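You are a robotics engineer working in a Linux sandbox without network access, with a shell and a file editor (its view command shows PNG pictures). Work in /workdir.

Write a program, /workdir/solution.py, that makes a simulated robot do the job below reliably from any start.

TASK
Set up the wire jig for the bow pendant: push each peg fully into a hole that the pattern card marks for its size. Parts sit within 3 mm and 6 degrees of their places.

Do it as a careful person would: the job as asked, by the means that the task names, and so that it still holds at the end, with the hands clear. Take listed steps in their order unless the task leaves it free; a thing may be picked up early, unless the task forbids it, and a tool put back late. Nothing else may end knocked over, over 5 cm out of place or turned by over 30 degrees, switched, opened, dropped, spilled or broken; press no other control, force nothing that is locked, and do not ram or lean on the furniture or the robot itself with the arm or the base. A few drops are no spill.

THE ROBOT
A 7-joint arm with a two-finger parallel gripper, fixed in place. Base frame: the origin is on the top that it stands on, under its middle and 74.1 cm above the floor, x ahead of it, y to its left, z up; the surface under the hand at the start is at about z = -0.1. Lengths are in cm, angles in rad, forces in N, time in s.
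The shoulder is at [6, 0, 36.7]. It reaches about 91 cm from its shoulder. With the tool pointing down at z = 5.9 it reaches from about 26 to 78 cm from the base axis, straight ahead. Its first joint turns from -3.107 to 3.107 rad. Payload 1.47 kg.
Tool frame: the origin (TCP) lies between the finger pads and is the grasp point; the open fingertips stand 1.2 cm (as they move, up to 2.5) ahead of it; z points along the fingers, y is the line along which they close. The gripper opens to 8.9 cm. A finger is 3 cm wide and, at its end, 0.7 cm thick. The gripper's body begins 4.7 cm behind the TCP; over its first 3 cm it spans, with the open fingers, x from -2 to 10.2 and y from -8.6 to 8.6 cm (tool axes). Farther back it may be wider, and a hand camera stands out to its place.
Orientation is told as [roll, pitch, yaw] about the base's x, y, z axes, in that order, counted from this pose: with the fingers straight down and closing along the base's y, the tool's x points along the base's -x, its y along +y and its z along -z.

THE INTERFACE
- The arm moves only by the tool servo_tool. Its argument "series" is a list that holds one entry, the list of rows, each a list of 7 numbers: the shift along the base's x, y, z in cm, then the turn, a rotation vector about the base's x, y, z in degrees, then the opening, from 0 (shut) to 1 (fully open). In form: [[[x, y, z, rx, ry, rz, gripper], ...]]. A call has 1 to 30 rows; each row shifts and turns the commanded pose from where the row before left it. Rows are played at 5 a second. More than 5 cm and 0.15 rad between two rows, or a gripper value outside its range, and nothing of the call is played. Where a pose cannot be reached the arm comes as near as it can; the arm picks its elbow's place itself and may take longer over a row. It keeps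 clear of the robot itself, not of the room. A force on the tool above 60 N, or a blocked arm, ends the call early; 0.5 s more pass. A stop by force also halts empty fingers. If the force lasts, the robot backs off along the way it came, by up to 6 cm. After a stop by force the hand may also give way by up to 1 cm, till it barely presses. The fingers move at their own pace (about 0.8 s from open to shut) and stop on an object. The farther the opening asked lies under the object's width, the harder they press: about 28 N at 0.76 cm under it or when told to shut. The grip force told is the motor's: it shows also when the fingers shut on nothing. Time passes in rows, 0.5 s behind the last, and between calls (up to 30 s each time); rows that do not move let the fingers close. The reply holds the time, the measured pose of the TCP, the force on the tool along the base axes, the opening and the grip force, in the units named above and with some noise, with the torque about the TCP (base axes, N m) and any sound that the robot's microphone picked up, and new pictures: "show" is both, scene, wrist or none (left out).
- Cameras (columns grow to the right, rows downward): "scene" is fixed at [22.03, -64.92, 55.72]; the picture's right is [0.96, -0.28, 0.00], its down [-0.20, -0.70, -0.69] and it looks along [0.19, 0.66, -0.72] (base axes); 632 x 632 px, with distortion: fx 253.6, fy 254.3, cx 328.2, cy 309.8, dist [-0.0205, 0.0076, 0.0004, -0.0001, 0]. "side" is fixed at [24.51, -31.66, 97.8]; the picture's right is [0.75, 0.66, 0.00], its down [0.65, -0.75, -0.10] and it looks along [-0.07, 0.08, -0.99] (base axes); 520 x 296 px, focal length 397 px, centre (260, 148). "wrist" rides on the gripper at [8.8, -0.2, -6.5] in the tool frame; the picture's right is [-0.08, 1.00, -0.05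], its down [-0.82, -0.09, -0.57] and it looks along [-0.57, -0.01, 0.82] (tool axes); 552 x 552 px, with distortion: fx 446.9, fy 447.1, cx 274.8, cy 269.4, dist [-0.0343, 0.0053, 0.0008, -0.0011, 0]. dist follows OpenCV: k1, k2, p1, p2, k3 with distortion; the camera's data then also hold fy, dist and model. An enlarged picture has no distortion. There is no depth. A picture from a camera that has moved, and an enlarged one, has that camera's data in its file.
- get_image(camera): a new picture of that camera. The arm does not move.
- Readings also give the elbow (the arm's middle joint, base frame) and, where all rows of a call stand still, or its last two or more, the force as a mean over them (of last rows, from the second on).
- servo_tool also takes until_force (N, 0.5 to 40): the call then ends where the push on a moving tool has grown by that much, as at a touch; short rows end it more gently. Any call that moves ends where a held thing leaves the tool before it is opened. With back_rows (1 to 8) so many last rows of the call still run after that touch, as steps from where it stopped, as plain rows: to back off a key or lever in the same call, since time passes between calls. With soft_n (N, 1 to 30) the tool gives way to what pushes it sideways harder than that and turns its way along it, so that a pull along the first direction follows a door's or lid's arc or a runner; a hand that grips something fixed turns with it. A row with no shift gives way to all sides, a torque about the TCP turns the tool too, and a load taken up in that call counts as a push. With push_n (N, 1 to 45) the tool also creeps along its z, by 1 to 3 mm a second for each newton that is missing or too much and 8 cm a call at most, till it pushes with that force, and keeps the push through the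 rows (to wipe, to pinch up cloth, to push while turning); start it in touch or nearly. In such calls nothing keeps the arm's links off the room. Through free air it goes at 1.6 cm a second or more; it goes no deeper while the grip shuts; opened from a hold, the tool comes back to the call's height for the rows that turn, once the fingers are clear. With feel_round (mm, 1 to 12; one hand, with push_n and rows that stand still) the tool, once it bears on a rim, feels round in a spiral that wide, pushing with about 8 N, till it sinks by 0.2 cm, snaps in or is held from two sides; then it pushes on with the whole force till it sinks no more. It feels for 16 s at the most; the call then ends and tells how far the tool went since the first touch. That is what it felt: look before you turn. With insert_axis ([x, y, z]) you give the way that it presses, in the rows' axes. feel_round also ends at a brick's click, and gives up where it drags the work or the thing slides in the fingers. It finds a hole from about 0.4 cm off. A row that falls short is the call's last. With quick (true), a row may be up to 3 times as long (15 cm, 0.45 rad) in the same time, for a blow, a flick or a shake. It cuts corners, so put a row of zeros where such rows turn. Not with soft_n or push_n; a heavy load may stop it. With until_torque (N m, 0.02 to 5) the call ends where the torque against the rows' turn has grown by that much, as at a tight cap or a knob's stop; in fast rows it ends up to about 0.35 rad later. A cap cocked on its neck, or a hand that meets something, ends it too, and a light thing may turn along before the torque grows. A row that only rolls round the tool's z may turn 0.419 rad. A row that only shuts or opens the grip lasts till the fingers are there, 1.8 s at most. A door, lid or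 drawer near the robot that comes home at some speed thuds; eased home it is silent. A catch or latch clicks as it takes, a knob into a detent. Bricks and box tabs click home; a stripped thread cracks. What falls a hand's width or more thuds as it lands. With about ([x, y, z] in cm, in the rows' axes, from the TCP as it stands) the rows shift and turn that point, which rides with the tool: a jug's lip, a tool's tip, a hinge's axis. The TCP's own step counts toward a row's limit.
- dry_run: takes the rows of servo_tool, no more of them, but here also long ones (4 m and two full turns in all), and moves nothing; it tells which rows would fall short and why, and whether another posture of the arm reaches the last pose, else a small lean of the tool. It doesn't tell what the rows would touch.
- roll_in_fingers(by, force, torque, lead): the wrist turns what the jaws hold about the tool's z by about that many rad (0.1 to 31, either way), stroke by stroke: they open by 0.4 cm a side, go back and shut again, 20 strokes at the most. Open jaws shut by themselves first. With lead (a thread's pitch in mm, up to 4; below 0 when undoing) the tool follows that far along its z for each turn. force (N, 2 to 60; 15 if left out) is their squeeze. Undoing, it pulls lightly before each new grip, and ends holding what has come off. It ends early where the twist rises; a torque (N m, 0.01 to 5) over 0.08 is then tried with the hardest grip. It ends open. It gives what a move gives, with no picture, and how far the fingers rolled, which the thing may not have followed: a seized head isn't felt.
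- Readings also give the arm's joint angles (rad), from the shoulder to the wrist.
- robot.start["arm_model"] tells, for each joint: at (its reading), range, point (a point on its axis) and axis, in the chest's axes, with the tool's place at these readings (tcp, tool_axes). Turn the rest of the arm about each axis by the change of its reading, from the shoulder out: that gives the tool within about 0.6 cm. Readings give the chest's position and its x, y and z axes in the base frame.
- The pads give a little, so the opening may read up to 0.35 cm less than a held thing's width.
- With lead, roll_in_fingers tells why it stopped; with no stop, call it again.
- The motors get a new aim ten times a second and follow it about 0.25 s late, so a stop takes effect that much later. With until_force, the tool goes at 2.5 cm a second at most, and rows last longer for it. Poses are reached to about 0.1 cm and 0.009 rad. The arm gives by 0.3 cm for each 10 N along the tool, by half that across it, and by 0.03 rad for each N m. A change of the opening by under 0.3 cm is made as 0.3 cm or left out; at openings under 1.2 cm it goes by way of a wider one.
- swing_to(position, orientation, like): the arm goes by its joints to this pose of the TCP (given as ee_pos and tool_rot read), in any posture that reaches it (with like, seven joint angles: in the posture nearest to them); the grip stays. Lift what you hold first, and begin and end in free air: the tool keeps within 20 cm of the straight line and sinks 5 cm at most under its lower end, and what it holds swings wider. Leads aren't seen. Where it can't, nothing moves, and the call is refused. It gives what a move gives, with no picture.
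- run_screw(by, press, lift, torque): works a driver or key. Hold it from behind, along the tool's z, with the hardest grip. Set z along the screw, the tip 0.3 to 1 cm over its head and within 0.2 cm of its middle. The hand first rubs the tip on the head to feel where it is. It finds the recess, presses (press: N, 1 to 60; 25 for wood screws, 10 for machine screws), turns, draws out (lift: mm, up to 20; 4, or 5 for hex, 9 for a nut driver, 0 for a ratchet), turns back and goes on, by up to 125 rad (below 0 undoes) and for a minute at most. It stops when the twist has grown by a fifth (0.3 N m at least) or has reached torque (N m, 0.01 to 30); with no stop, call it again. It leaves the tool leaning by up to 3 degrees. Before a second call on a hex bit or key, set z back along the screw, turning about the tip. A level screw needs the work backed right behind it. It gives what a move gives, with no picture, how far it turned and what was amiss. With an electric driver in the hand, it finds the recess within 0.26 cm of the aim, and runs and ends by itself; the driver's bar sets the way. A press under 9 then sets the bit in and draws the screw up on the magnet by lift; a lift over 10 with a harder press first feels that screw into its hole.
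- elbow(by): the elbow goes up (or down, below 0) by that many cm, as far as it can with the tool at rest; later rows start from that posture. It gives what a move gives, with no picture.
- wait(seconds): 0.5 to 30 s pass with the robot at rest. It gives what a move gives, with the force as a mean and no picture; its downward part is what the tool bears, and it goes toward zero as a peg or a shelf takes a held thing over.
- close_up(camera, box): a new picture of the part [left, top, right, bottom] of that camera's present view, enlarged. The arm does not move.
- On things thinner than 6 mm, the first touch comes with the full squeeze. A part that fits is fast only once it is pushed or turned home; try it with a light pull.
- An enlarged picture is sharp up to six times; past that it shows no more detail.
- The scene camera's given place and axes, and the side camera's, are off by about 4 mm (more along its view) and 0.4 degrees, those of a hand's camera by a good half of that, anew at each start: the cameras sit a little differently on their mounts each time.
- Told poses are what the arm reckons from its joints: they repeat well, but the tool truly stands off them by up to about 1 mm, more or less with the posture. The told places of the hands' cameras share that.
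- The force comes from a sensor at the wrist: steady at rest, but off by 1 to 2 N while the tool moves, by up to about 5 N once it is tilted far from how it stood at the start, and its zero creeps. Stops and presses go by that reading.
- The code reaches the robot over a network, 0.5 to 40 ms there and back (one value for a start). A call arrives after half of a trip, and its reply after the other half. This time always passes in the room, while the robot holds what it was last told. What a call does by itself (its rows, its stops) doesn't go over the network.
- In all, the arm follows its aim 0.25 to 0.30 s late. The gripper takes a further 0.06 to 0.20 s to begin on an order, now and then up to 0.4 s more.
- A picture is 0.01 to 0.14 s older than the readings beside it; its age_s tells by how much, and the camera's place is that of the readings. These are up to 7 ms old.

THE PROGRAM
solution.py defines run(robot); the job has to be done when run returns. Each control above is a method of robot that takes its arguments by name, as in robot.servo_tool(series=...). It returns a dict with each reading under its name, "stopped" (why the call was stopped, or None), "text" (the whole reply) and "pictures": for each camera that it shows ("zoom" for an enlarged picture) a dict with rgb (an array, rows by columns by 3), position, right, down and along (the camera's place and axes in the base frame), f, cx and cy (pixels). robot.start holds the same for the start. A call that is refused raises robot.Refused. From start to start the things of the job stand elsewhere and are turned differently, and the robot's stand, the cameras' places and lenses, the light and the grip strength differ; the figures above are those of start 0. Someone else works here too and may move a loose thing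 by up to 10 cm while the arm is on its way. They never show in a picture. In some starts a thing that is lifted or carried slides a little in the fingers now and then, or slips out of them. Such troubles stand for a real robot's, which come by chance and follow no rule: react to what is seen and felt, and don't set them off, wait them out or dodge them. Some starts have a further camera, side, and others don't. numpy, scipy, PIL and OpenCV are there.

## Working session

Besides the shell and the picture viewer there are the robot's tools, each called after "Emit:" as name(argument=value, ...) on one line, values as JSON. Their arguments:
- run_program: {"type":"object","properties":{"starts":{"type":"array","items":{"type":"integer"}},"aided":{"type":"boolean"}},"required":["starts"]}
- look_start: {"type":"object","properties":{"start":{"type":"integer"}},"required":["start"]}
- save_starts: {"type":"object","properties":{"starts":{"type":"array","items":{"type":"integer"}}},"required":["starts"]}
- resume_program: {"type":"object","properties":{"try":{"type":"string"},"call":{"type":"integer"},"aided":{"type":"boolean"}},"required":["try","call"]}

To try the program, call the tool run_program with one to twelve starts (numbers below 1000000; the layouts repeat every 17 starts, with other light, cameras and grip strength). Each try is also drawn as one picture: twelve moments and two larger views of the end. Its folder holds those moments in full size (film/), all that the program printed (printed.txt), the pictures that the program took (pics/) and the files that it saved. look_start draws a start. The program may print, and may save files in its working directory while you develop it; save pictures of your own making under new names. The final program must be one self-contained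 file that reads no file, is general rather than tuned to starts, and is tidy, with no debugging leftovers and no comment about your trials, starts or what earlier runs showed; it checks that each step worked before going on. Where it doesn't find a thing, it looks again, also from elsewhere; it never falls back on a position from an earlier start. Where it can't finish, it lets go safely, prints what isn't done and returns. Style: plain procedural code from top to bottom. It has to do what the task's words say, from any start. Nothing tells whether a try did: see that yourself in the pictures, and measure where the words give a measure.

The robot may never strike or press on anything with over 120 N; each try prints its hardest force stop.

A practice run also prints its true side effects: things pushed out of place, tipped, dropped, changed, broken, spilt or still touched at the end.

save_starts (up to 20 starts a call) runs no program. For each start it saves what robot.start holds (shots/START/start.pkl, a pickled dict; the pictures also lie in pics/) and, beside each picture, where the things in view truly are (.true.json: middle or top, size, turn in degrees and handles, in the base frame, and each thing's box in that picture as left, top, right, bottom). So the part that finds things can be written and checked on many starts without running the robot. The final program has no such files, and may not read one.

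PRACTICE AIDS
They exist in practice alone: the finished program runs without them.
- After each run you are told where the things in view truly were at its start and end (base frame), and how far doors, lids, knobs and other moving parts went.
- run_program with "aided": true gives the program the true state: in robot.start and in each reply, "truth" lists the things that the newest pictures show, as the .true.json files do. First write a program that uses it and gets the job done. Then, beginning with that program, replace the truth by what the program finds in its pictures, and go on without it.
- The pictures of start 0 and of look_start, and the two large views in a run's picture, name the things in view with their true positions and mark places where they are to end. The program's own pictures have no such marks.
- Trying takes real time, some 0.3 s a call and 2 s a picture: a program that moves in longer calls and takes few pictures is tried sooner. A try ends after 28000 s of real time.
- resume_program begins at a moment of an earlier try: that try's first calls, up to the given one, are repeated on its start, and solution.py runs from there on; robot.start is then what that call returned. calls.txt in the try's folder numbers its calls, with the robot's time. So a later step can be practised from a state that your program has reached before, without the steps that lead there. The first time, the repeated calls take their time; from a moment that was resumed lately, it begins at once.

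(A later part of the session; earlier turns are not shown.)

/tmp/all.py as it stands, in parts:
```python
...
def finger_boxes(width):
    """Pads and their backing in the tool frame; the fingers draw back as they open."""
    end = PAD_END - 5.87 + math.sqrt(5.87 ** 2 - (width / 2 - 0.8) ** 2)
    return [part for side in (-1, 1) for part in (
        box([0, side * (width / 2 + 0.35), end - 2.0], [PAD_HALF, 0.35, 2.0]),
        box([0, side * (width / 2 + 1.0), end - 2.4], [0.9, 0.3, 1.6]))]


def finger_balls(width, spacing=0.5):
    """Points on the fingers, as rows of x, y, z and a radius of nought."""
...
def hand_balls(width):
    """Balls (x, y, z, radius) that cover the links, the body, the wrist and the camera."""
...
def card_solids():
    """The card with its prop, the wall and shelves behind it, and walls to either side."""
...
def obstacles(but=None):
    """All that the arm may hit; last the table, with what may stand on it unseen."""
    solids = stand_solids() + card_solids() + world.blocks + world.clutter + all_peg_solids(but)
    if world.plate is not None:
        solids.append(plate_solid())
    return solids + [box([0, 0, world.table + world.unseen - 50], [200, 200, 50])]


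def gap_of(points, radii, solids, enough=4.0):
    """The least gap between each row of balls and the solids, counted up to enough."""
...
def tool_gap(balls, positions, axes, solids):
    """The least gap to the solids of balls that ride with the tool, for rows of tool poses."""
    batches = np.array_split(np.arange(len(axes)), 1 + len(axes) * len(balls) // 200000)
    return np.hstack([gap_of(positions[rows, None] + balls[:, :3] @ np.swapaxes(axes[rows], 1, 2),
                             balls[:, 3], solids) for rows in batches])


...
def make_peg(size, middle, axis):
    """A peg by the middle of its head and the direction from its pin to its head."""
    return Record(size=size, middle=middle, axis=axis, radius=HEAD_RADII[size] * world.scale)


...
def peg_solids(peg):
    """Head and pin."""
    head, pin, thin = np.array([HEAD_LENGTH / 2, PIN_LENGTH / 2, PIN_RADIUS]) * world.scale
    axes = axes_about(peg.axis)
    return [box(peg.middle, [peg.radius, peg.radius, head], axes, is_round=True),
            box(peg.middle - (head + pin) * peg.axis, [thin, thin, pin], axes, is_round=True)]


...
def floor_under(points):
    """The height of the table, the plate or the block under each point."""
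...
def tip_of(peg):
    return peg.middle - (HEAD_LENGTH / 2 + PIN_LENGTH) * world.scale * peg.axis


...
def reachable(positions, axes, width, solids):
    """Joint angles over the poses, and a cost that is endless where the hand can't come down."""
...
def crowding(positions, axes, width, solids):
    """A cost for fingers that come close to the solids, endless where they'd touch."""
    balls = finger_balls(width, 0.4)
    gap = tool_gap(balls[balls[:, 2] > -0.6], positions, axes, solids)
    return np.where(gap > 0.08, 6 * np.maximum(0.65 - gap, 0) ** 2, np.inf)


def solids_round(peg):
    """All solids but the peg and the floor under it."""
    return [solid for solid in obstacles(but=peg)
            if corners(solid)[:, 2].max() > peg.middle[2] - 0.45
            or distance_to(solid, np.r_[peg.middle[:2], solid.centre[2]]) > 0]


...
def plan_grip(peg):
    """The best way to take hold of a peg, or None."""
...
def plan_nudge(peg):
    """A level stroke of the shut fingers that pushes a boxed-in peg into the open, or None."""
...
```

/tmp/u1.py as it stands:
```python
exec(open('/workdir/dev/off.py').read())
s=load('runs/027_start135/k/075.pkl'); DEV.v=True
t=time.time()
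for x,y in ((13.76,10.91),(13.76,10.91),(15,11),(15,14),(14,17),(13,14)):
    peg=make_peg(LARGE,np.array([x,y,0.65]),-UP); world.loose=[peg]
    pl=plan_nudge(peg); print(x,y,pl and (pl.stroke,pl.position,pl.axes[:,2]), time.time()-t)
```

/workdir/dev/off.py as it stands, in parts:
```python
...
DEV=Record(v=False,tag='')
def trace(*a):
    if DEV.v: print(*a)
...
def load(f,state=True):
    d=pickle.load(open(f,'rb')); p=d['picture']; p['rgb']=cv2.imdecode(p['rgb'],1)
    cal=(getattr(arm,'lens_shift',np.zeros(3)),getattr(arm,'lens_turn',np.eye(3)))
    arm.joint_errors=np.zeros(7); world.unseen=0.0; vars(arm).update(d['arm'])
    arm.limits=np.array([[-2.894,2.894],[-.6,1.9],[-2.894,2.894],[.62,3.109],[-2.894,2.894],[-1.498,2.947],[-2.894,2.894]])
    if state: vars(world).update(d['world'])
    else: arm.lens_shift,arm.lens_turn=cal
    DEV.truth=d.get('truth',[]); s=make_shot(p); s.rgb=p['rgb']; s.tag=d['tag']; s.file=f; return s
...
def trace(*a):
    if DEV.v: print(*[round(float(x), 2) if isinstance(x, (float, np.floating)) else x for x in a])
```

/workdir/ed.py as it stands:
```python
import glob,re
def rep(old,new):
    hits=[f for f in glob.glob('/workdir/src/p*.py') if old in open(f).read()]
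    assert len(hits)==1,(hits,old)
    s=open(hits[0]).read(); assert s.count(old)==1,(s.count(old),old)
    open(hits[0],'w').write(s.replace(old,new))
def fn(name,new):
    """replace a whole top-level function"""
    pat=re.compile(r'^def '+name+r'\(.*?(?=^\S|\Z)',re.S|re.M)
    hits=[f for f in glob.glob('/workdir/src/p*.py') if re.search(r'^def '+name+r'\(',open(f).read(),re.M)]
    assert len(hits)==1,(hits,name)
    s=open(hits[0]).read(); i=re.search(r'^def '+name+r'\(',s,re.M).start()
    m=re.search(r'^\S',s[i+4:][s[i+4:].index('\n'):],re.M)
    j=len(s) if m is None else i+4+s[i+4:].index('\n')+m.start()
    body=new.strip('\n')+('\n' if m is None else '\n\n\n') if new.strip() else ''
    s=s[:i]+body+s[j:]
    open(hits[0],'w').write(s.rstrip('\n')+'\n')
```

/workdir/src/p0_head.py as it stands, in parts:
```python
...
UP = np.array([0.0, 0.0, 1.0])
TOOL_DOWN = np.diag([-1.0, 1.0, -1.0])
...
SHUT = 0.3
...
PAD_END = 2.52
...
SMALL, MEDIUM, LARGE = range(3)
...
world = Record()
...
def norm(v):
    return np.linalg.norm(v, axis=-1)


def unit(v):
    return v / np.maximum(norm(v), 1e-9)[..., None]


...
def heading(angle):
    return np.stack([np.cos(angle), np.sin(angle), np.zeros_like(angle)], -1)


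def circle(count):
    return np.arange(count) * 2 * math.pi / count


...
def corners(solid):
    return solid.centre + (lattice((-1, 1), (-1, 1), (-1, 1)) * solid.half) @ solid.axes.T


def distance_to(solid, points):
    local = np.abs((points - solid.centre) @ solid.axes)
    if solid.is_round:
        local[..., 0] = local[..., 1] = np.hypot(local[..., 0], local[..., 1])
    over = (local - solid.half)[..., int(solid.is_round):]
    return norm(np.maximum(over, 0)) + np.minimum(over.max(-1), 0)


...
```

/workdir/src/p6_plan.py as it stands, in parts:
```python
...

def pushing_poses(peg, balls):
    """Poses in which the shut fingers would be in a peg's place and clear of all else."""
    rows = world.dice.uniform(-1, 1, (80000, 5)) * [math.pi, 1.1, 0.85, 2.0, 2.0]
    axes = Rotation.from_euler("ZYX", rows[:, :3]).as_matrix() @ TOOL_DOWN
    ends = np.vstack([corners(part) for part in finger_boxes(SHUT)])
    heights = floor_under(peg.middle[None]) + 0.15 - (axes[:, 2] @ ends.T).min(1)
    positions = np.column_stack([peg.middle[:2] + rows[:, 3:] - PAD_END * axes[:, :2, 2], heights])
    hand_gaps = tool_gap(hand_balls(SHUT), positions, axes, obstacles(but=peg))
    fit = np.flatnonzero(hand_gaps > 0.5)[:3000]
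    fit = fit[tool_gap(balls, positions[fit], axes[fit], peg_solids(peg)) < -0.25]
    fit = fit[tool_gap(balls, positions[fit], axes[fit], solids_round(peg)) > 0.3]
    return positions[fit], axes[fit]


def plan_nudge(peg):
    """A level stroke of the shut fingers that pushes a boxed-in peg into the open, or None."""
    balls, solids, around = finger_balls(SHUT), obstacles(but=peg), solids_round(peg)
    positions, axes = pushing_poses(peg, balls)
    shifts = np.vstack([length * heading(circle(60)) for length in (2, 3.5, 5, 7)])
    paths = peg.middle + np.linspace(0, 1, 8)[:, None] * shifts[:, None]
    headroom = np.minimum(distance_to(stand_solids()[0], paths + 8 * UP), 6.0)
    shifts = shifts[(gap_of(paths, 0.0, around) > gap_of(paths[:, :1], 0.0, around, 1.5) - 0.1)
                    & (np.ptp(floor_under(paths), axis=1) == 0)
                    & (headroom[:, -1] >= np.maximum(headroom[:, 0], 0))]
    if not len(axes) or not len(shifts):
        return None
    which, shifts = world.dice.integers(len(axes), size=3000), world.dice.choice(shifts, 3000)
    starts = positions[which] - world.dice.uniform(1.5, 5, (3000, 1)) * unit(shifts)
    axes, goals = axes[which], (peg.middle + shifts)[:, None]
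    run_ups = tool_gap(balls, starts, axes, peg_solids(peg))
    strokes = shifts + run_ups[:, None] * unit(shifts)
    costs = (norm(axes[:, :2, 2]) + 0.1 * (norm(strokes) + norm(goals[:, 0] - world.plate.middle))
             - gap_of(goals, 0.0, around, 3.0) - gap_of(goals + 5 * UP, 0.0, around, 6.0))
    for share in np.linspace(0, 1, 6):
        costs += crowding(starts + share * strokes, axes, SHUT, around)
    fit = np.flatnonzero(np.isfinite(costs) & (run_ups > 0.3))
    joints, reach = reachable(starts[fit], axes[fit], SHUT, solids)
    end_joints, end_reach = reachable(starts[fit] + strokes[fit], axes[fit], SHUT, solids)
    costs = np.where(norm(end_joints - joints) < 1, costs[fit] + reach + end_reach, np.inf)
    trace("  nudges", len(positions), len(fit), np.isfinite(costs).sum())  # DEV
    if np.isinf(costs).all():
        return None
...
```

Emit:
run_program(starts=[200,201,202,203,204,205])

```text
start 200: the program ran to its end; ended at 1090 s after 661 calls; force stops 0; side effects: none; picture: runs/032_start200/film.png
truly, at the start (base frame, cm): wire jig plate middle [33.2, -32.7, 0.6], turned -90.0 degrees; small peg middle [25.3, -5.1, 1.2], turned -73.0 degrees; medium peg middle [43.2, -13.9, 1.2], turned 173.0 degrees; small peg middle [36.3, -16.7, 1.2], turned -75.0 degrees; large peg middle [30.7, -3.5, 0.9], turned 180.0 degrees; small peg middle [35.8, -4.5, 1.2], turned -8.0 degrees; medium peg middle [43.0, -4.7, 1.2], turned -131.0 degrees; medium peg middle [22.3, -54.6, 1.2], turned 178.0 degrees; small peg middle [22.2, -51.3, 1.2], turned -157.0 degrees; large peg middle [46.1, -52.6, 0.9], turned -85.0 degrees; small peg middle [28.5, -60.0, 0.4], turned 7.0 degrees; medium peg middle [44.8, -58.0, 1.2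], turned 74.0 degrees; small peg middle [39.7, -45.6, 0.4], turned -178.0 degrees; right peg block middle [33.6, -52.7, 0.7], turned -88.0 degrees; left peg block middle [31.8, -10.8, 0.7], turned -88.0 degrees
truly, at the end (base frame, cm): wire jig plate middle [33.2, -32.7, 0.6], turned -90.0 degrees; small peg middle [37.4, -28.4, 1.9], turned 107.0 degrees; medium peg middle [37.4, -32.7, 1.9], turned 158.0 degrees; small peg middle [28.9, -30.5, 1.9], turned -105.0 degrees; large peg middle [35.3, -39.0, 1.9], turned -72.0 degrees; small peg middle [37.4, -36.9, 1.9], turned -54.0 degrees; medium peg middle [31.1, -36.9, 1.9], turned 169.0 degrees; medium peg middle [33.2, -32.7, 1.9], turned -152.0 degrees; small peg middle [28.9, -34.8, 1.9], turned -142.0 degrees; large peg middle [35.3, -26.3, 1.9], turned 36.0 degrees; small peg middle [31.1, -41.1, 1.9], turned -25.0 degrees; medium peg middle [31.0, -28.4, 1.9], turned 120.0 degrees; small peg middle [31.0, -24.2, 1.9], turned -58.0 degrees; left peg block middle [31.8, -10.8, 0.7], turned -88.0 degrees; right peg block middle [33.6, -52.7, 0.7], turned -88.0 degrees; pattern card middle [58.1, -35.6, 13.1], turned -86.0 degrees
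All 12 pegs are pushed home in their marked holes.

start 201: the program ran to its end; ended at 1097 s after 664 calls; force stops 0; side effects: none; picture: runs/032_start201/film.png
truly, at the start (base frame, cm): wire jig plate middle [27.9, -21.1, -0.1], turned -91.0 degrees; small peg middle [31.6, -7.2, 0.6], turned 8.0 degrees; medium peg middle [39.5, 2.3, 0.6], turned -178.0 degrees; small peg middle [28.5, -6.7, 0.6], turned 27.0 degrees; large peg middle [25.6, 7.5, 0.2], turned -8.0 degrees; small peg middle [39.9, -5.9, -0.3], turned -89.0 degrees; medium peg middle [30.8, 12.2, -0.1], turned 173.0 degrees; medium peg middle [17.6, -35.9, 0.6], turned 73.0 degrees; small peg middle [13.4, -36.8, 0.6], turned 163.0 degrees; large peg middle [24.4, -50.1, 0.2], turned 177.0 degrees; small peg middle [35.1, -40.3, 0.6], turned -103.0 degrees; medium peg middle [14.8, -47.7, 0.6], turned 8.0 degrees; small peg middle [33.0, -49.8, 0.6], turned -124.0 degrees; pattern card middle [52.1, -20.5, 12.4], turned -95.0 degrees; left peg block middle [27.9, -1.0, 0.0], turned -96.0 degrees; right peg block middle [23.7, -42.8, 0.0], turned -96.0 degrees
truly, at the end (base frame, cm): wire jig plate middle [27.9, -21.1, -0.1], turned -91.0 degrees; small peg middle [23.5, -18.8, 1.3], turned -36.0 degrees; medium peg middle [32.4, -21.2, 1.3], turned 138.0 degrees; small peg middle [23.4, -23.3, 1.3], turned -19.0 degrees; large peg middle [30.2, -14.5, 1.3], turned 112.0 degrees; small peg middle [25.8, -12.2, 1.3], turned 138.0 degrees; medium peg middle [25.7, -16.6, 1.3], turned 36.0 degrees; medium peg middle [27.9, -21.1, 1.3], turned 103.0 degrees; small peg middle [25.5, -30.0, 1.3], turned -167.0 degrees; large peg middle [30.0, -27.8, 1.3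], turned 73.0 degrees; small peg middle [32.3, -25.6, 1.3], turned -88.0 degrees; medium peg middle [25.6, -25.5, 1.3], turned 53.0 degrees; small peg middle [32.4, -16.7, 1.3], turned -94.0 degrees; pattern card middle [52.1, -20.5, 12.4], turned -95.0 degrees; right peg block middle [23.7, -42.8, 0.0], turned -96.0 degrees; left peg block middle [27.9, -1.0, 0.0], turned -96.0 degrees
All 12 pegs are pushed home in their marked holes.

start 202: the program ran to its end; ended at 2241 s after 1213 calls; force stops 0; side effects: none; picture: runs/032_start202/film.png
truly, at the start (base frame, cm): wire jig plate middle [14.1, -32.0, 0.1], turned -134.0 degrees; small peg middle [26.3, -7.0, 0.7], turned -137.0 degrees; medium peg middle [32.7, -12.6, 0.7], turned 28.0 degrees; large peg middle [35.0, -23.5, 0.4], turned -124.0 degrees; small peg middle [30.3, -26.0, 0.7], turned 27.0 degrees; medium peg middle [18.2, -16.7, 0.7], turned 43.0 degrees; medium peg middle [13.5, -45.4, 0.1], turned 122.0 degrees; small peg middle [-1.5, -54.3, 0.7], turned -60.0 degrees; large peg middle [4.1, -43.8, 0.7], turned 101.0 degrees; small peg middle [7.7, -46.0, 0.7], turned 132.0 degrees; medium peg middle [-11.3, -42.5, 0.7], turned -53.0 degrees; small peg middle [3.6, -58.7, -0.1], turned -150.0 degrees; brooch back middle [40.8, -8.6, 2.8], turned -147.0 degrees; steel bench block middle [40.8, -8.6, 0.6], turned -147.0 degrees; left peg block middle [26.0, -15.0, 0.2], turned -130.0 degrees; pattern card middle [24.4, -51.7, 12.6], turned -130.0 degrees
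truly, at the end (base frame, cm): wire jig plate middle [14.1, -32.0, 0.1], turned -134.0 degrees; small peg middle [9.6, -30.6, 1.4], turned 88.0 degrees; medium peg middle [17.1, -34.9, 1.4], turned -3.0 degrees; small peg middle [18.4, -24.5, 1.4], turned -179.0 degrees; large peg middle [19.9, -28.9, 1.4], turned 175.0 degrees; small peg middle [12.5, -27.6, 1.4], turned -4.0 degrees; medium peg middle [15.5, -27.5, 1.4], turned -82.0 degrees; medium peg middle [9.7, -33.6, 1.4], turned -80.0 degrees; small peg middle [20.0, -31.9, 1.4], turned -30.0 degrees; large peg middle [11.2, -38.0, 1.4], turned 117.0 degrees; small peg middle [6.8, -36.6, 1.4], turned 132.0 degrees; medium peg middle [14.1, -32.0, 1.4], turned -8.0 degrees; small peg middle [5.5, -57.0, -0.1], turned 19.0 degrees; pattern card middle [24.4, -51.7, 12.6], turned -130.0 degrees; right peg block middle [-0.7, -47.4, 0.2], turned -129.0 degrees; left peg block middle [26.0, -15.0, 0.2], turned -130.0 degrees
Not done: not every peg could be gripped and set.
A7 has no small peg pushed home.

start 203: the program ran to its end; ended at 1179 s after 724 calls; force stops 0; side effects: none; picture: runs/032_start203/film.png
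truly, at the start (base frame, cm): wire jig plate middle [22.4, -19.4, 0.4], turned -101.0 degrees; small peg middle [31.2, 7.1, 0.2], turned -6.0 degrees; medium peg middle [35.1, 3.3, 1.0], turned -91.0 degrees; small peg middle [29.8, -6.7, 0.2], turned 164.0 degrees; large peg middle [20.8, 7.3, 1.0], turned -87.0 degrees; small peg middle [26.6, 6.6, 1.0], turned -77.0 degrees; medium peg middle [33.8, -5.5, 1.0], turned 148.0 degrees; medium peg middle [22.9, -48.1, 1.0], turned -54.0 degrees; small peg middle [16.3, -34.3, 1.0], turned -127.0 degrees; large peg middle [29.5, -35.5, 1.0], turned 127.0 degrees; small peg middle [31.0, -39.6, 1.0], turned 87.0 degrees; medium peg middle [6.5, -43.5, 0.4], turned 84.0 degrees; small peg middle [32.4, -44.5, 0.2], turned 81.0 degrees; right peg block middle [19.7, -41.2, 0.5], turned -95.0 degrees
truly, at the end (base frame, cm): wire jig plate middle [22.4, -19.4, 0.4], turned -101.0 degrees; small peg middle [27.7, -15.8, 1.8], turned 96.0 degrees; medium peg middle [19.4, -23.3, 1.8], turned -151.0 degrees; small peg middle [18.5, -27.8, 1.8], turned 127.0 degrees; large peg middle [25.9, -13.1, 1.8], turned 139.0 degrees; small peg middle [18.4, -16.3, 1.8], turned 119.0 degrees; medium peg middle [26.8, -20.2, 1.8], turned 103.0 degrees; medium peg middle [21.0, -14.5, 1.8], turned 57.0 degrees; small peg middle [26.0, -24.6, 1.8], turned -127.0 degrees; large peg middle [23.4, -26.4, 1.8], turned 127.0 degrees; small peg middle [21.9, -10.1, 1.8], turned 147.0 degrees; medium peg middle [22.4, -19.4, 1.8], turned -36.0 degrees; small peg middle [17.6, -20.7, 1.8], turned 142.0 degrees; pattern card middle [45.5, -23.4, 12.8], turned -96.0 degrees; right peg block middle [19.7, -41.2, 0.5], turned -95.0 degrees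; left peg block middle [23.5, 0.7, 0.5], turned -95.0 degrees
All 12 pegs are pushed home in their marked holes.

start 204: the program ran to its end; ended at 1123 s after 668 calls; force stops 1, the hardest at 60 N; side effects: none; picture: runs/032_start204/film.png
truly, at the start (base frame, cm): wire jig plate middle [29.6, -13.7, 0.7], turned -91.0 degrees; small peg middle [20.9, 8.9, 2.2], turned -37.0 degrees; medium peg middle [26.4, 13.1, 1.3], turned -143.0 degrees; small peg middle [22.2, 12.4, 1.3], turned 127.0 degrees; large peg middle [33.3, 16.6, 1.3], turned -81.0 degrees; small peg middle [23.4, 0.6, 0.5], turned 2.0 degrees; medium peg middle [40.3, 2.9, 0.7], turned 91.0 degrees; medium peg middle [26.3, -41.6, 1.3], turned -121.0 degrees; small peg middle [31.7, -41.3, 1.3], turned -38.0 degrees; large peg middle [16.9, -32.3, 1.0], turned -90.0 degrees; small peg middle [19.6, -38.5, 1.3], turned -76.0 degrees; medium peg middle [38.9, -40.7, 1.3], turned 35.0 degrees; small peg middle [40.5, -38.1, 1.3], turned -110.0 degrees; right peg block middle [29.6, -35.1, 0.8], turned -88.0 degrees; pattern card middle [52.8, -15.7, 13.2], turned -86.0 degrees
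truly, at the end (base frame, cm): wire jig plate middle [29.6, -13.7, 0.7], turned -91.0 degrees; small peg middle [27.6, -5.1, 2.0], turned -54.0 degrees; medium peg middle [27.5, -9.4, 2.0], turned 143.0 degrees; small peg middle [27.4, -22.3, 2.0], turned 67.0 degrees; large peg middle [31.9, -7.3, 2.0], turned 21.0 degrees; small peg middle [25.3, -15.8, 2.0], turned -171.0 degrees; medium peg middle [33.9, -13.7, 2.0], turned -122.0 degrees; medium peg middle [29.6, -13.7, 2.0], turned -77.0 degrees; small peg middle [25.4, -11.5, 2.0], turned -84.0 degrees; large peg middle [31.7, -20.1, 2.0], turned 177.0 degrees; small peg middle [33.8, -18.0, 2.0], turned -31.0 degrees; medium peg middle [27.4, -17.9, 2.0], turned 50.0 degrees; small peg middle [34.0, -9.4, 2.0], turned 169.0 degrees; pattern card middle [52.8, -15.7, 13.2], turned -86.0 degrees; left peg block middle [27.8, 6.9, 0.8], turned -88.0 degrees; right peg block middle [29.6, -35.1, 0.8], turned -88.0 degrees
All 12 pegs are pushed home in their marked holes.

start 205: the program ran to its end; ended at 1799 s after 1025 calls; force stops 0; side effects: none; picture: runs/032_start205/film.png
truly, at the start (base frame, cm): wire jig plate middle [54.6, 20.5, 0.1], turned 3.0 degrees; small peg middle [37.3, 33.6, -0.1], turned 169.0 degrees; medium peg middle [40.5, 24.8, 0.1], turned -52.0 degrees; small peg middle [27.8, 25.3, 0.8], turned 1.0 degrees; large peg middle [27.0, 17.2, 0.8], turned 178.0 degrees; small peg middle [39.8, 22.8, 0.8], turned 94.0 degrees; medium peg middle [40.0, 19.6, 0.8], turned 3.0 degrees; medium peg middle [68.6, 11.3, 0.8], turned -146.0 degrees; small peg middle [81.4, 28.7, 0.8], turned -53.0 degrees; large peg middle [76.2, 6.2, 0.8], turned -34.0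 degrees; small peg middle [81.6, 19.6, 0.8], turned 93.0 degrees; medium peg middle [70.5, 6.7, 0.8], turned 15.0 degrees; small peg middle [69.3, 17.7, 0.8], turned 34.0 degrees; left peg block middle [33.8, 20.9, 0.2], turned -4.0 degrees; brooch back middle [19.2, 28.9, 2.8], turned 29.0 degrees; steel bench block middle [19.2, 28.9, 0.6], turned 29.0 degrees
truly, at the end (base frame, cm): wire jig plate middle [54.6, 20.5, 0.1], turned 3.0 degrees; small peg middle [63.6, 18.7, 1.5], turned -99.0 degrees; medium peg middle [54.6, 20.5, 1.5], turned 48.0 degrees; small peg middle [57.1, 16.1, 1.5], turned 16.0 degrees; large peg middle [47.8, 22.4, 1.5], turned 163.0 degrees; small peg middle [45.8, 17.8, 1.5], turned 79.0 degrees; medium peg middle [50.3, 18.0, 1.5], turned -11.0 degrees; medium peg middle [59.2, 18.5, 1.5], turned -132.0 degrees; small peg middle [52.6, 15.9, 1.5], turned -168.0 degrees; large peg middle [61.2, 23.0, 1.5], turned -19.0 degrees; small peg middle [49.9, 24.7, 1.5], turned 109.0 degrees; medium peg middle [54.4, 24.9, 1.5], turned 30.0 degrees; small peg middle [58.8, 25.2, 1.5], turned 48.0 degrees; pattern card middle [51.6, 44.1, 12.6], turned -6.0 degrees; left peg block middle [33.8, 20.9, 0.2], turned -4.0 degrees; right peg block middle [75.6, 17.7, 0.2], turned -4.0 degrees
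All 12 pegs are pushed home in their marked holes.
```

View /workdir/runs/032_start202/film.png

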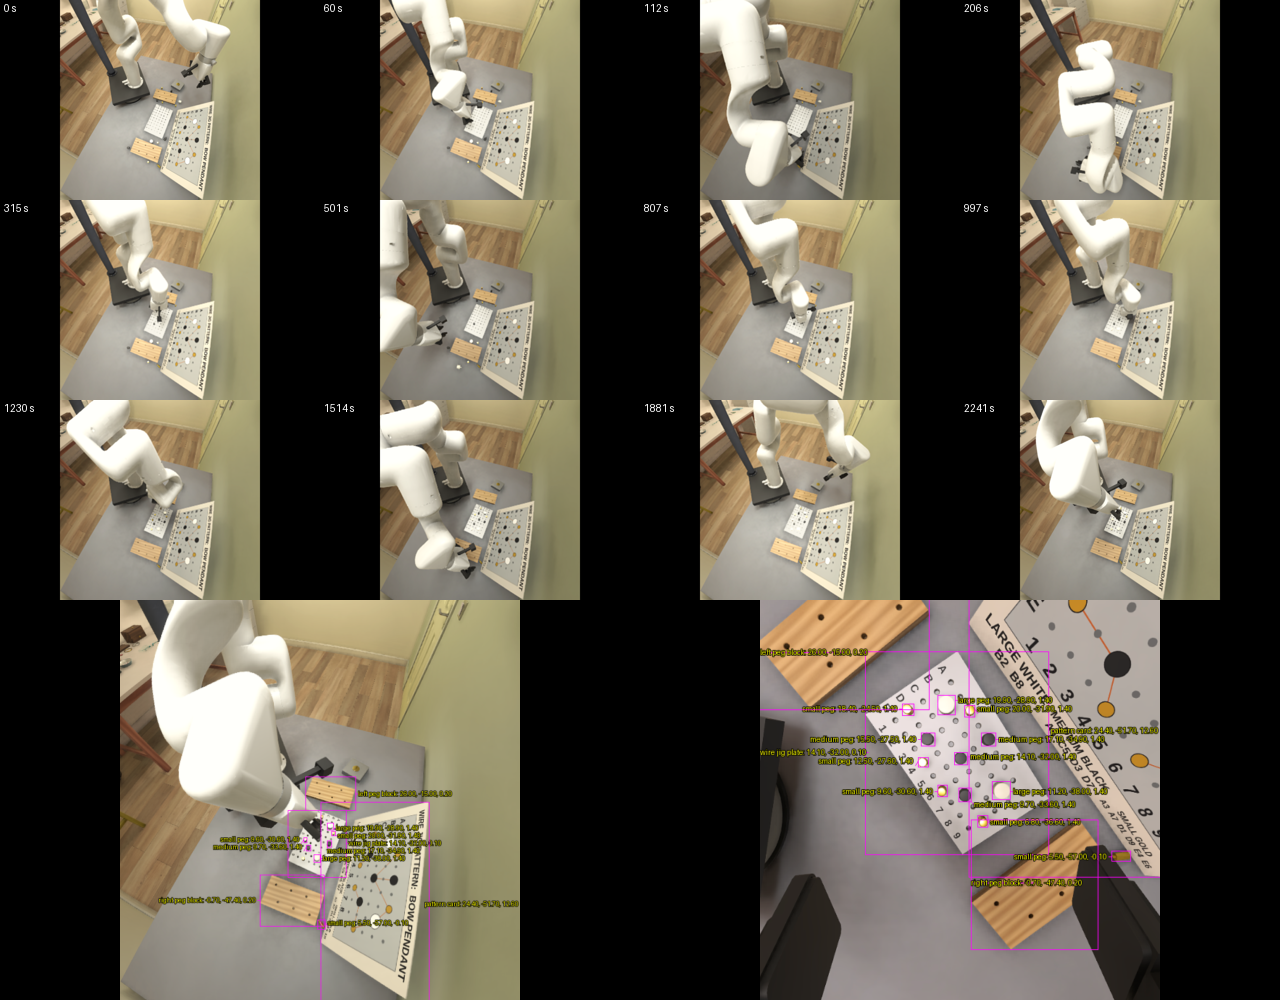

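```bash
cd /workdir && ls runs/032_start202 runs/032_start202/pics | head -20; ls runs/032_start202/pics | grep png | wc -l;  ls runs/032_start202/pics | grep png | cut -d_ -f1 | sort -n | tr '\n' ' '; cat runs/032_start202/printed.txt | cut -c1-200; grep -v -E "s (servo_tool|swing_to)$" runs/032_start204/calls.txt | head
```

```text
runs/032_start202:
calls.txt
film
film.png
pics
printed.txt
solution.py

runs/032_start202/pics:
000_scene.json
000_scene.png
000_side.json
000_side.png
000_wrist.json
000_wrist.png
002_wrist.json
002_wrist.png
004_wrist.json
004_wrist.png
007_wrist.json
286
000 000 000 002 004 007 010 012 015 017 020 022 025 027 030 032 035 038 049 052 055 057 060 063 065 068 070 073 075 077 080 082 085 089 105 107 110 114 125 140 187 208 211 213 219 247 273 275 277 279 282 284 286 288 290 292 295 297 299 301 303 305 307 309 313 324 353 362 381 391 393 395 398 410 421 423 425 427 429 431 433 435 437 439 441 444 446 448 450 452 454 456 460 470 499 505 539 549 576 587 626 637 664 675 705 715 731 778 805 807 809 811 813 815 818 820 822 824 826 829 831 833 835 837 839 841 843 845 847 852 865 881 924 926 929 942 945 947 952 954 956 958 960 962 964 966 968 970 972 974 976 978 980 983 986 990 995 997 999 1001 1003 1005 1007 1009 1012 1014 1016 1018 1020 1022 1024 1029 1031 1033 1035 1037 1039 1041 1043 1045 1047 1049 1051 1053 1055 1057 1061 1063 1065 1068 1070 1072 1074 1076 1079 1081 1083 1085 1087 1089 1091 1093 1095 1097 1102 1104 1106 1108 1110 1112 1114 1118 1120 1122 1124 1126 1128 1130 1132 1135 1137 1140 1144 1146 1148 1150 1152 1154 1156 1158 1161 1163 1165 1167 1169 1172 1174 1176 1178 1180 1184 1186 1188 1190 1192 1194 1196 1198 1200 1202 1204 1206 1208 1210 1212 1217 1219 1221 1223 1225 1227 1229 1231 1233 1235 1237 1239 1241 1243 1245 1249 1251 1253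 1255 1257 1259 1261 1263 1266 1268 1271 1273 1275 1277 1279 1281 Not done: not every peg could be gripped and set.
A7 has no small peg pushed home.
```

```bash
cd /workdir && cat mont.py | head -20; cat > /tmp/v.py <<'E'
import sys,json,cv2,numpy as np
d=sys.argv[1]; P=np.array(eval(sys.argv[2]),float); ims=[]
for n in sys.argv[3:]:
    j=json.load(open(f'{d}/pics/{int(n):03d}_wrist.json')); im=cv2.imread(f'{d}/pics/{int(n):03d}_wrist.png')
    l=(P-np.array(j['position']))@np.array([j['right'],j['down'],j['along']]).T
    c=l[:2]/l[2]*j['f']+[j['cx'],j['cy']]
    k=1.5;R=100;M=np.array([[k,0,k*(R-c[0])],[0,k,k*(R-c[1])]])
    o=cv2.warpAffine(im,M,(300,300)); cv2.putText(o,n,(3,14),0,0.5,(0,255,0),1); ims.append(o)
while len(ims)%4: ims.append(np.zeros_like(ims[0]))
cv2.imwrite('/workdir/m.png',np.vstack([np.hstack(ims[i:i+4]) for i in range(0,len(ims),4)]))
E
python3 /tmp/v.py runs/032_start202 "4.5,-58,0" 070 073 075 105 107 110 924 926 929 942 945 947
```

```text
import sys,cv2,numpy as np
def mont(ims,cols,out='m.png',size=None):
    if size: ims=[cv2.resize(i,(size,size),interpolation=cv2.INTER_AREA if size<i.shape[0] else cv2.INTER_CUBIC) for i in ims]
    ims=list(ims)
    while len(ims)%cols: ims.append(ims[0]*0)
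    cv2.imwrite(out,np.vstack([np.hstack(ims[i:i+cols]) for i in range(0,len(ims),cols)]))
if __name__=='__main__':
    mont([cv2.imread(f) for f in sys.argv[3:]],int(sys.argv[1]),size=int(sys.argv[2]))
```

View /workdir/m.png

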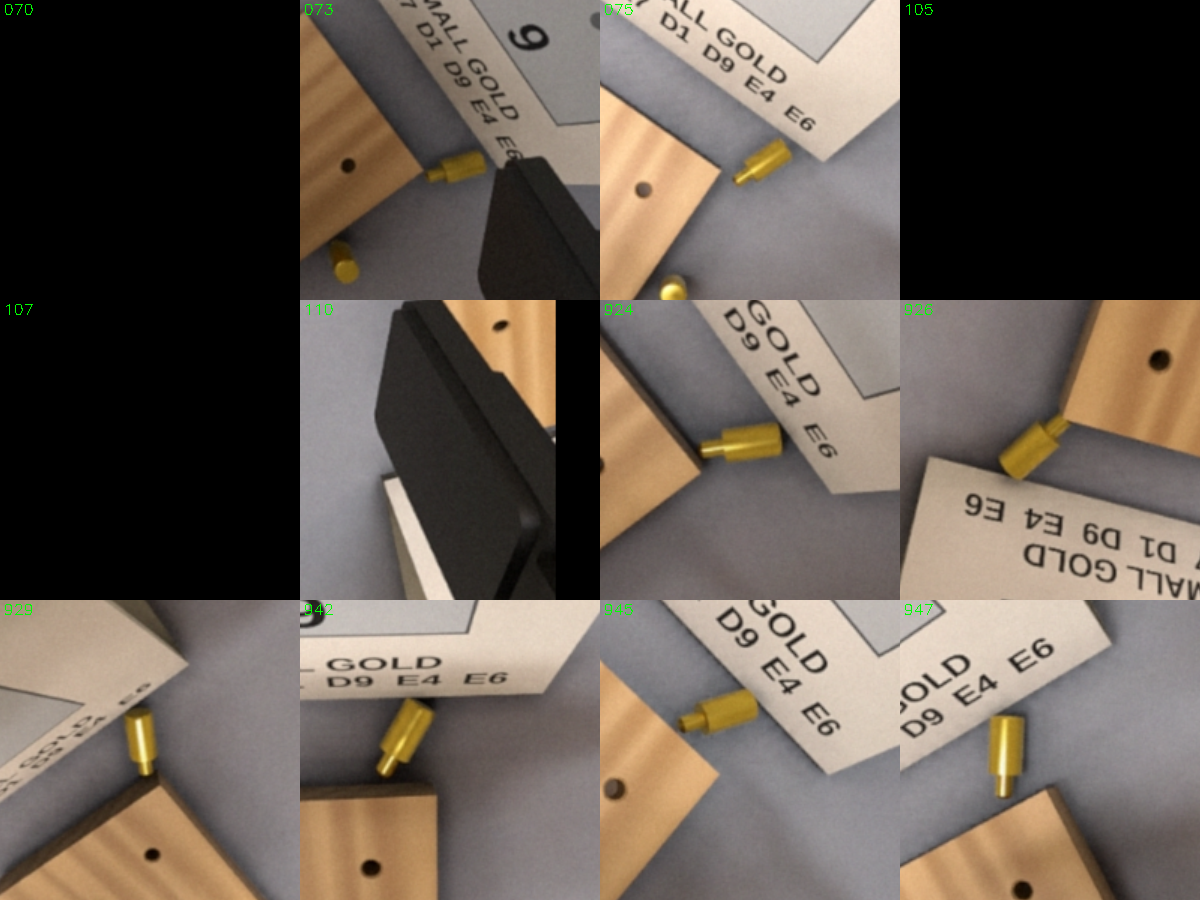

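```bash
cd /workdir && export OMP_NUM_THREADS=1 OPENBLAS_NUM_THREADS=1 && cat > /tmp/u4.py <<'E'
exec(open('/workdir/dev/off.py').read())
s=load(sorted(glob.glob('runs/025_start117/k/*.pkl'))[-6]); DEV.v=True
print(world.plate.middle,world.table,world.scale,[(b.centre,b.half) for b in world.blocks],world.card.middle,world.card.pitch,world.card.yaw)
print(corners(card_solids()[0]))
def mk(x,y,deg):
    ax=heading(np.radians(deg)); p=make_peg(SMALL,np.array([x,y,world.table+0.58])+0.43*ax,ax); world.loose=[p]; world.failed_grips=[]; return p
t=time.time()
for a in ((3.6,-58.7,-50),(4.6,-57.9,-65),(5.5,-57.0,-71)):
    peg=mk(*a)
    print([round(float(distance_to(b,peg.middle)),2) for b in world.blocks+card_solids()],[round(float(distance_to(b,tip_of(peg))),2) for b in world.blocks])
    g=plan_grip(peg); print('grip',g and (g.cost,g.axes[:,2]))
    for k in range(3):
        pl=plan_nudge(peg); print(a,pl and (pl.stroke,pl.position,pl.axes[:,2]), time.time()-t)
E
python3 /tmp/u4.py
```

```text
[ 14.1  -32.03   0.88] -0.6538163028338937 0.9598703242703338 [(array([ -0.68, -47.45,   0.38]), array([9.28, 4.59, 0.86])), (array([ 26.07, -15.03,   0.34]), array([9.28, 4.59, 0.86]))] [ 23.12 -50.71  13.37] 3.4 -2.2691751411932968
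[[ 41.83 -38.89  -8.97]
 [ 30.55 -29.43  -0.47]
 [ 53.41 -48.62  17.24]
 [ 42.14 -39.15  25.74]
 [ 14.72 -71.18  -8.97]
 [  3.44 -61.72  -0.47]
 [ 26.31 -80.91  17.24]
 [ 15.03 -71.44  25.74]]
[2.15, 43.49, 1.45, 19.39, 68.44, 79.26, 24.74] [1.07, 43.13]
grip (np.float64(9.346834945764591), array([ 0.16,  0.04, -0.99]))
  nudges 255 72 48
(3.6, -58.7, -50) (array([3.33, 4.59, 0.  ]), array([ -0.89, -63.41,   2.07]), array([ 0.51, -0.21, -0.83])) 4.485004425048828
  nudges 254 79 57
(3.6, -58.7, -50) (array([-4.41, -3.97,  0.  ]), array([  5.52, -57.35,   2.43]), array([ 0.35,  0.09, -0.93])) 8.69877290725708
  nudges 226 79 53
(3.6, -58.7, -50) (array([2.26, 3.11, 0.  ]), array([  0.29, -62.  ,   2.5 ]), array([ 0.58, -0.18, -0.79])) 12.831557035446167
[1.87, 42.35, 1.24, 19.17, 68.44, 78.11, 25.89] [0.2, 41.53]
grip None
  nudges 39 56 45
(4.6, -57.9, -65) (array([3.32, 3.69, 0.  ]), array([  0.31, -62.07,   2.44]), array([ 0.42, -0.12, -0.9 ])) 17.142961263656616
  nudges 27 92 70
(4.6, -57.9, -65) (array([1.55, 2.14, 0.  ]), array([  1.96, -60.38,   2.4 ]), array([ 0.58, -0.25, -0.77])) 21.351548433303833
  nudges 37 57 46
(4.6, -57.9, -65) (array([2.02, 2.79, 0.  ]), array([  1.41, -60.99,   2.41]), array([ 0.66, -0.29, -0.69])) 25.636215209960938
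[1.95, 41.13, 1.16, 19.08, 68.44, 76.88, 27.12] [0.39, 40.13]
grip None
(5.5, -57.0, -71) None 28.497443199157715
(5.5, -57.0, -71) None 31.057034015655518
  nudges 2 297 0
(5.5, -57.0, -71) None 35.622154712677
```

```bash
cd /workdir && export OMP_NUM_THREADS=1 OPENBLAS_NUM_THREADS=1 && python3 - <<'E'
from ed import *
fn('pushing_poses','''
def ways_out(peg):
    """Level shifts of a peg that nothing bars, those that gain it the most room first."""
    around = solids_round(peg)
    shifts = np.vstack([length * heading(circle(72)) for length in (2, 3.5, 5, 7, 10)])
    paths = peg.middle + np.linspace(0, 1, 12)[:, None] * shifts[:, None]
    here, there = (gap_of(spots, 0.0, around, 3.0) + 0.5 * gap_of(spots + 8 * UP, 0.0, around, 7.0)
                   for spots in (paths[:, :1], paths[:, -1:]))
    is_open = ((gap_of(paths, 0.0, around) > gap_of(paths[:, :1], 0.0, around, 1.3) - 0.15)
               & (np.ptp(floor_under(paths), axis=1) == 0) & (there > here - 0.2))
    costs = 0.15 * norm(shifts) + 0.04 * norm(paths[:, -1] - world.plate.middle) - there
    ranked = shifts[is_open][np.argsort(costs[is_open])]
    while len(ranked):
        yield ranked[0]
        ranked = ranked[norm(ranked - ranked[0]) > 0.4 * norm(ranked[0])]


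def stroke_faults(peg, starts, axes, stroke):
    """By how much strokes of the shut fingers would miss the peg or come too near to all else."""
    balls, solids, around = finger_balls(SHUT), obstacles(but=peg), solids_round(peg)
    tips = balls[balls[:, 2] > -0.6]
    run_up = tool_gap(tips, starts, axes, peg_solids(peg))
    behind = peg.middle - np.linspace(0, 2.5, 11)[:, None] * unit(stroke)
    miss = gap_of((behind - starts[:, None]) @ axes, 0.0, finger_boxes(SHUT))
    faults = np.maximum(np.abs(run_up - 0.6) - 0.3, 0) + np.maximum(miss, 0)
    for shift in np.linspace(0 * stroke, stroke, 3 + int(norm(stroke) / 2)):
        faults += np.maximum(0.25 - tool_gap(tips, starts + shift, axes, around), 0)
        faults += np.maximum(0.5 - tool_gap(hand_balls(SHUT), starts + shift, axes, solids), 0)
    return faults


def pushing_poses(peg, stroke):
    """Poses from which a stroke pushes the peg alone; the best of random ones are varied."""
    spans = np.array([math.pi, 1.1, 0.85, 2.0, 2.0])
    rows = world.dice.uniform(-spans, spans, (3000, 5))
    ends = np.vstack([corners(part) for part in finger_boxes(SHUT)])
    for spread in (0.1, 0.07, 0.05, 0.03, 0):
        axes = Rotation.from_euler("ZYX", rows[:, :3]).as_matrix() @ TOOL_DOWN
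        starts = peg.middle - 2.5 * unit(stroke) - PAD_END * axes[:, :, 2]
        starts[:, :2] += rows[:, 3:]
        starts[:, 2] = floor_under(peg.middle[None]) + 0.15 - (axes[:, 2] @ ends.T).min(1)
        faults = stroke_faults(peg, starts, axes, stroke)
        rows = np.repeat(rows[np.argsort(faults)[:100]], 10, axis=0)
        rows = np.clip(world.dice.normal(rows, spread * spans), -spans, spans)
    return starts[faults == 0], axes[faults == 0]
''')
fn('plan_nudge','''
def plan_nudge(peg):
    """A level stroke of the shut fingers that pushes a boxed-in peg into the open, or None."""
    solids, around = obstacles(but=peg), solids_round(peg)
    for shift in itertools.islice(ways_out(peg), 16):
        stroke = shift + 0.6 * unit(shift)
        starts, axes = pushing_poses(peg, stroke)
        trace("  nudges", shift, len(starts))  # DEV
        if not len(starts):
            continue
        joints, costs = reachable(starts, axes, SHUT, solids)
        end_joints, end_costs = reachable(starts + stroke, axes, SHUT, solids)
        costs += np.where(norm(end_joints - joints) < 1, end_costs + norm(axes[:, :2, 2]), np.inf)
        costs += sum(crowding(starts + share * stroke, axes, SHUT, around) for share in (0, 0.5, 1))
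        best = np.argmin(costs)
        if np.isfinite(costs[best]):
            return Record(position=starts[best], axes=axes[best], joints=joints[best],
                          stroke=stroke)
    return None
''')
E
python3 /tmp/u4.py | tail -n +10; python3 /tmp/u1.py
```

```text
< truncated: earlier output is in /tmp/bash_jobs.1000/6c94f85b3017/stdout >
p (np.float64(9.346834945764591), array([ 0.16,  0.04, -0.99]))
  nudges [-3.45  0.61  0.  ] 0
  nudges [-3.38 -0.91  0.  ] 0
  nudges [-1.99 -0.17  0.  ] 0
  nudges [-4.7   1.71  0.  ] 0
  nudges [-4.98 -0.44  0.  ] 0
  nudges [-4.33 -2.5   0.  ] 1
  nudges [-6.34  2.96  0.  ] 0
  nudges [-7.  0.  0.] 0
  nudges [-1.88  0.68  0.  ] 0
  nudges [-6.34 -2.96  0.  ] 0
  nudges [-4.5  -5.36  0.  ] 46
(3.6, -58.7, -50) (array([-4.89, -5.82,  0.  ]), array([  5.03, -57.48,   2.43]), array([ 0.37,  0.  , -0.93])) 39.26938557624817
  nudges [-3.45  0.61  0.  ] 0
  nudges [-3.38 -0.91  0.  ] 0
  nudges [-1.99 -0.17  0.  ] 0
  nudges [-4.7   1.71  0.  ] 0
  nudges [-4.98 -0.44  0.  ] 0
  nudges [-4.33 -2.5   0.  ] 1
(3.6, -58.7, -50) (array([-4.85, -2.8 ,  0.  ]), array([  4.85, -57.9 ,   2.48]), array([ 0.54,  0.14, -0.83])) 60.389212131500244
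  nudges [-3.45  0.61  0.  ] 0
  nudges [-3.38 -0.91  0.  ] 0
  nudges [-1.99 -0.17  0.  ] 0
  nudges [-4.7   1.71  0.  ] 0
  nudges [-4.98 -0.44  0.  ] 0
  nudges [-4.33 -2.5   0.  ] 3
(3.6, -58.7, -50) (array([-4.85, -2.8 ,  0.  ]), array([  4.82, -57.94,   2.47]), array([ 0.53,  0.14, -0.84])) 81.67266941070557
[1.87, 42.35, 1.24, 19.17, 68.44, 78.11, 25.89] [0.2, 41.53]
grip None
  nudges [-3.38 -0.91  0.  ] 0
  nudges [-4.98  0.44  0.  ] 0
  nudges [-4.7  -1.71  0.  ] 0
  nudges [-6.89  1.22  0.  ] 0
  nudges [-6.76 -1.81  0.  ] 0
  nudges [-5.36 -4.5   0.  ] 0
  nudges [-9.85  1.74  0.  ] 0
  nudges [-1.88 -0.68  0.  ] 0
  nudges [-9.66 -2.59  0.  ] 0
  nudges [-7.66 -6.43  0.  ] 0
  nudges [-1.99  0.17  0.  ] 0
  nudges [-2.68 -2.25  0.  ] 0
  nudges [1.   1.73 0.  ] 1
(4.6, -57.9, -65) (array([1.3 , 2.25, 0.  ]), array([  2.36, -60.81,   2.18]), array([ 0.17, -0.03, -0.98])) 132.4273054599762
  nudges [-3.38 -0.91  0.  ] 0
  nudges [-4.98  0.44  0.  ] 0
  nudges [-4.7  -1.71  0.  ] 0
  nudges [-6.89  1.22  0.  ] 0
  nudges [-6.76 -1.81  0.  ] 0
  nudges [-5.36 -4.5   0.  ] 0
  nudges [-9.85  1.74  0.  ] 0
  nudges [-1.88 -0.68  0.  ] 0
  nudges [-9.66 -2.59  0.  ] 0
  nudges [-7.66 -6.43  0.  ] 0
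  nudges [-1.99  0.17  0.  ] 0
  nudges [-2.68 -2.25  0.  ] 0
  nudges [1.   1.73 0.  ] 5
(4.6, -57.9, -65) (array([1.3 , 2.25, 0.  ]), array([  2.89, -60.32,   2.45]), array([ 0.  , -0.39, -0.92])) 183.1082808971405
  nudges [-3.38 -0.91  0.  ] 0
  nudges [-4.98  0.44  0.  ] 0
  nudges [-4.7  -1.71  0.  ] 0
  nudges [-6.89  1.22  0.  ] 0
  nudges [-6.76 -1.81  0.  ] 0
  nudges [-5.36 -4.5   0.  ] 0
  nudges [-9.85  1.74  0.  ] 0
  nudges [-1.88 -0.68  0.  ] 0
  nudges [-9.66 -2.59  0.  ] 0
  nudges [-7.66 -6.43  0.  ] 0
  nudges [-1.99  0.17  0.  ] 0
  nudges [-2.68 -2.25  0.  ] 0
  nudges [1.   1.73 0.  ] 4
(4.6, -57.9, -65) (array([1.3 , 2.25, 0.  ]), array([  2.21, -60.36,   2.39]), array([ 0.51, -0.49, -0.7 ])) 234.05135202407837
[1.95, 41.13, 1.16, 19.08, 68.44, 76.88, 27.12] [0.39, 40.13]
grip None
  nudges [-4.83 -1.29  0.  ] 0
  nudges [-6.58 -2.39  0.  ] 0
  nudges [-9.66 -2.59  0.  ] 0
  nudges [-7.66 -6.43  0.  ] 0
  nudges [-2.87 -2.01  0.  ] 0
  nudges [-1.64 -1.15  0.  ] 0
  nudges [-3.83 -3.21  0.  ] 0
  nudges [0.85 1.81 0.  ] 0
  nudges [5.74 8.19 0.  ] 0
  nudges [1.75 3.03 0.  ] 0
  nudges [2.87 4.1  0.  ] 0
(5.5, -57.0, -71) None 275.88159441947937
  nudges [-4.83 -1.29  0.  ] 0
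  nudges [-6.58 -2.39  0.  ] 0
  nudges [-9.66 -2.59  0.  ] 0
  nudges [-7.66 -6.43  0.  ] 0
  nudges [-2.87 -2.01  0.  ] 0
  nudges [-1.64 -1.15  0.  ] 0
  nudges [-3.83 -3.21  0.  ] 0
  nudges [0.85 1.81 0.  ] 0
  nudges [5.74 8.19 0.  ] 0
  nudges [1.75 3.03 0.  ] 0
  nudges [2.87 4.1  0.  ] 0
(5.5, -57.0, -71) None 315.8837802410126
  nudges [-4.83 -1.29  0.  ] 0
  nudges [-6.58 -2.39  0.  ] 0
  nudges [-9.66 -2.59  0.  ] 0
  nudges [-7.66 -6.43  0.  ] 0
  nudges [-2.87 -2.01  0.  ] 0
  nudges [-1.64 -1.15  0.  ] 0
  nudges [-3.83 -3.21  0.  ] 0
  nudges [0.85 1.81 0.  ] 0
  nudges [5.74 8.19 0.  ] 0
  nudges [1.75 3.03 0.  ] 0
  nudges [2.87 4.1  0.  ] 0
(5.5, -57.0, -71) None 356.87409830093384
Still running in the background as job /tmp/bash_jobs.1000/6c94f85b3017 (pid 9813).
```

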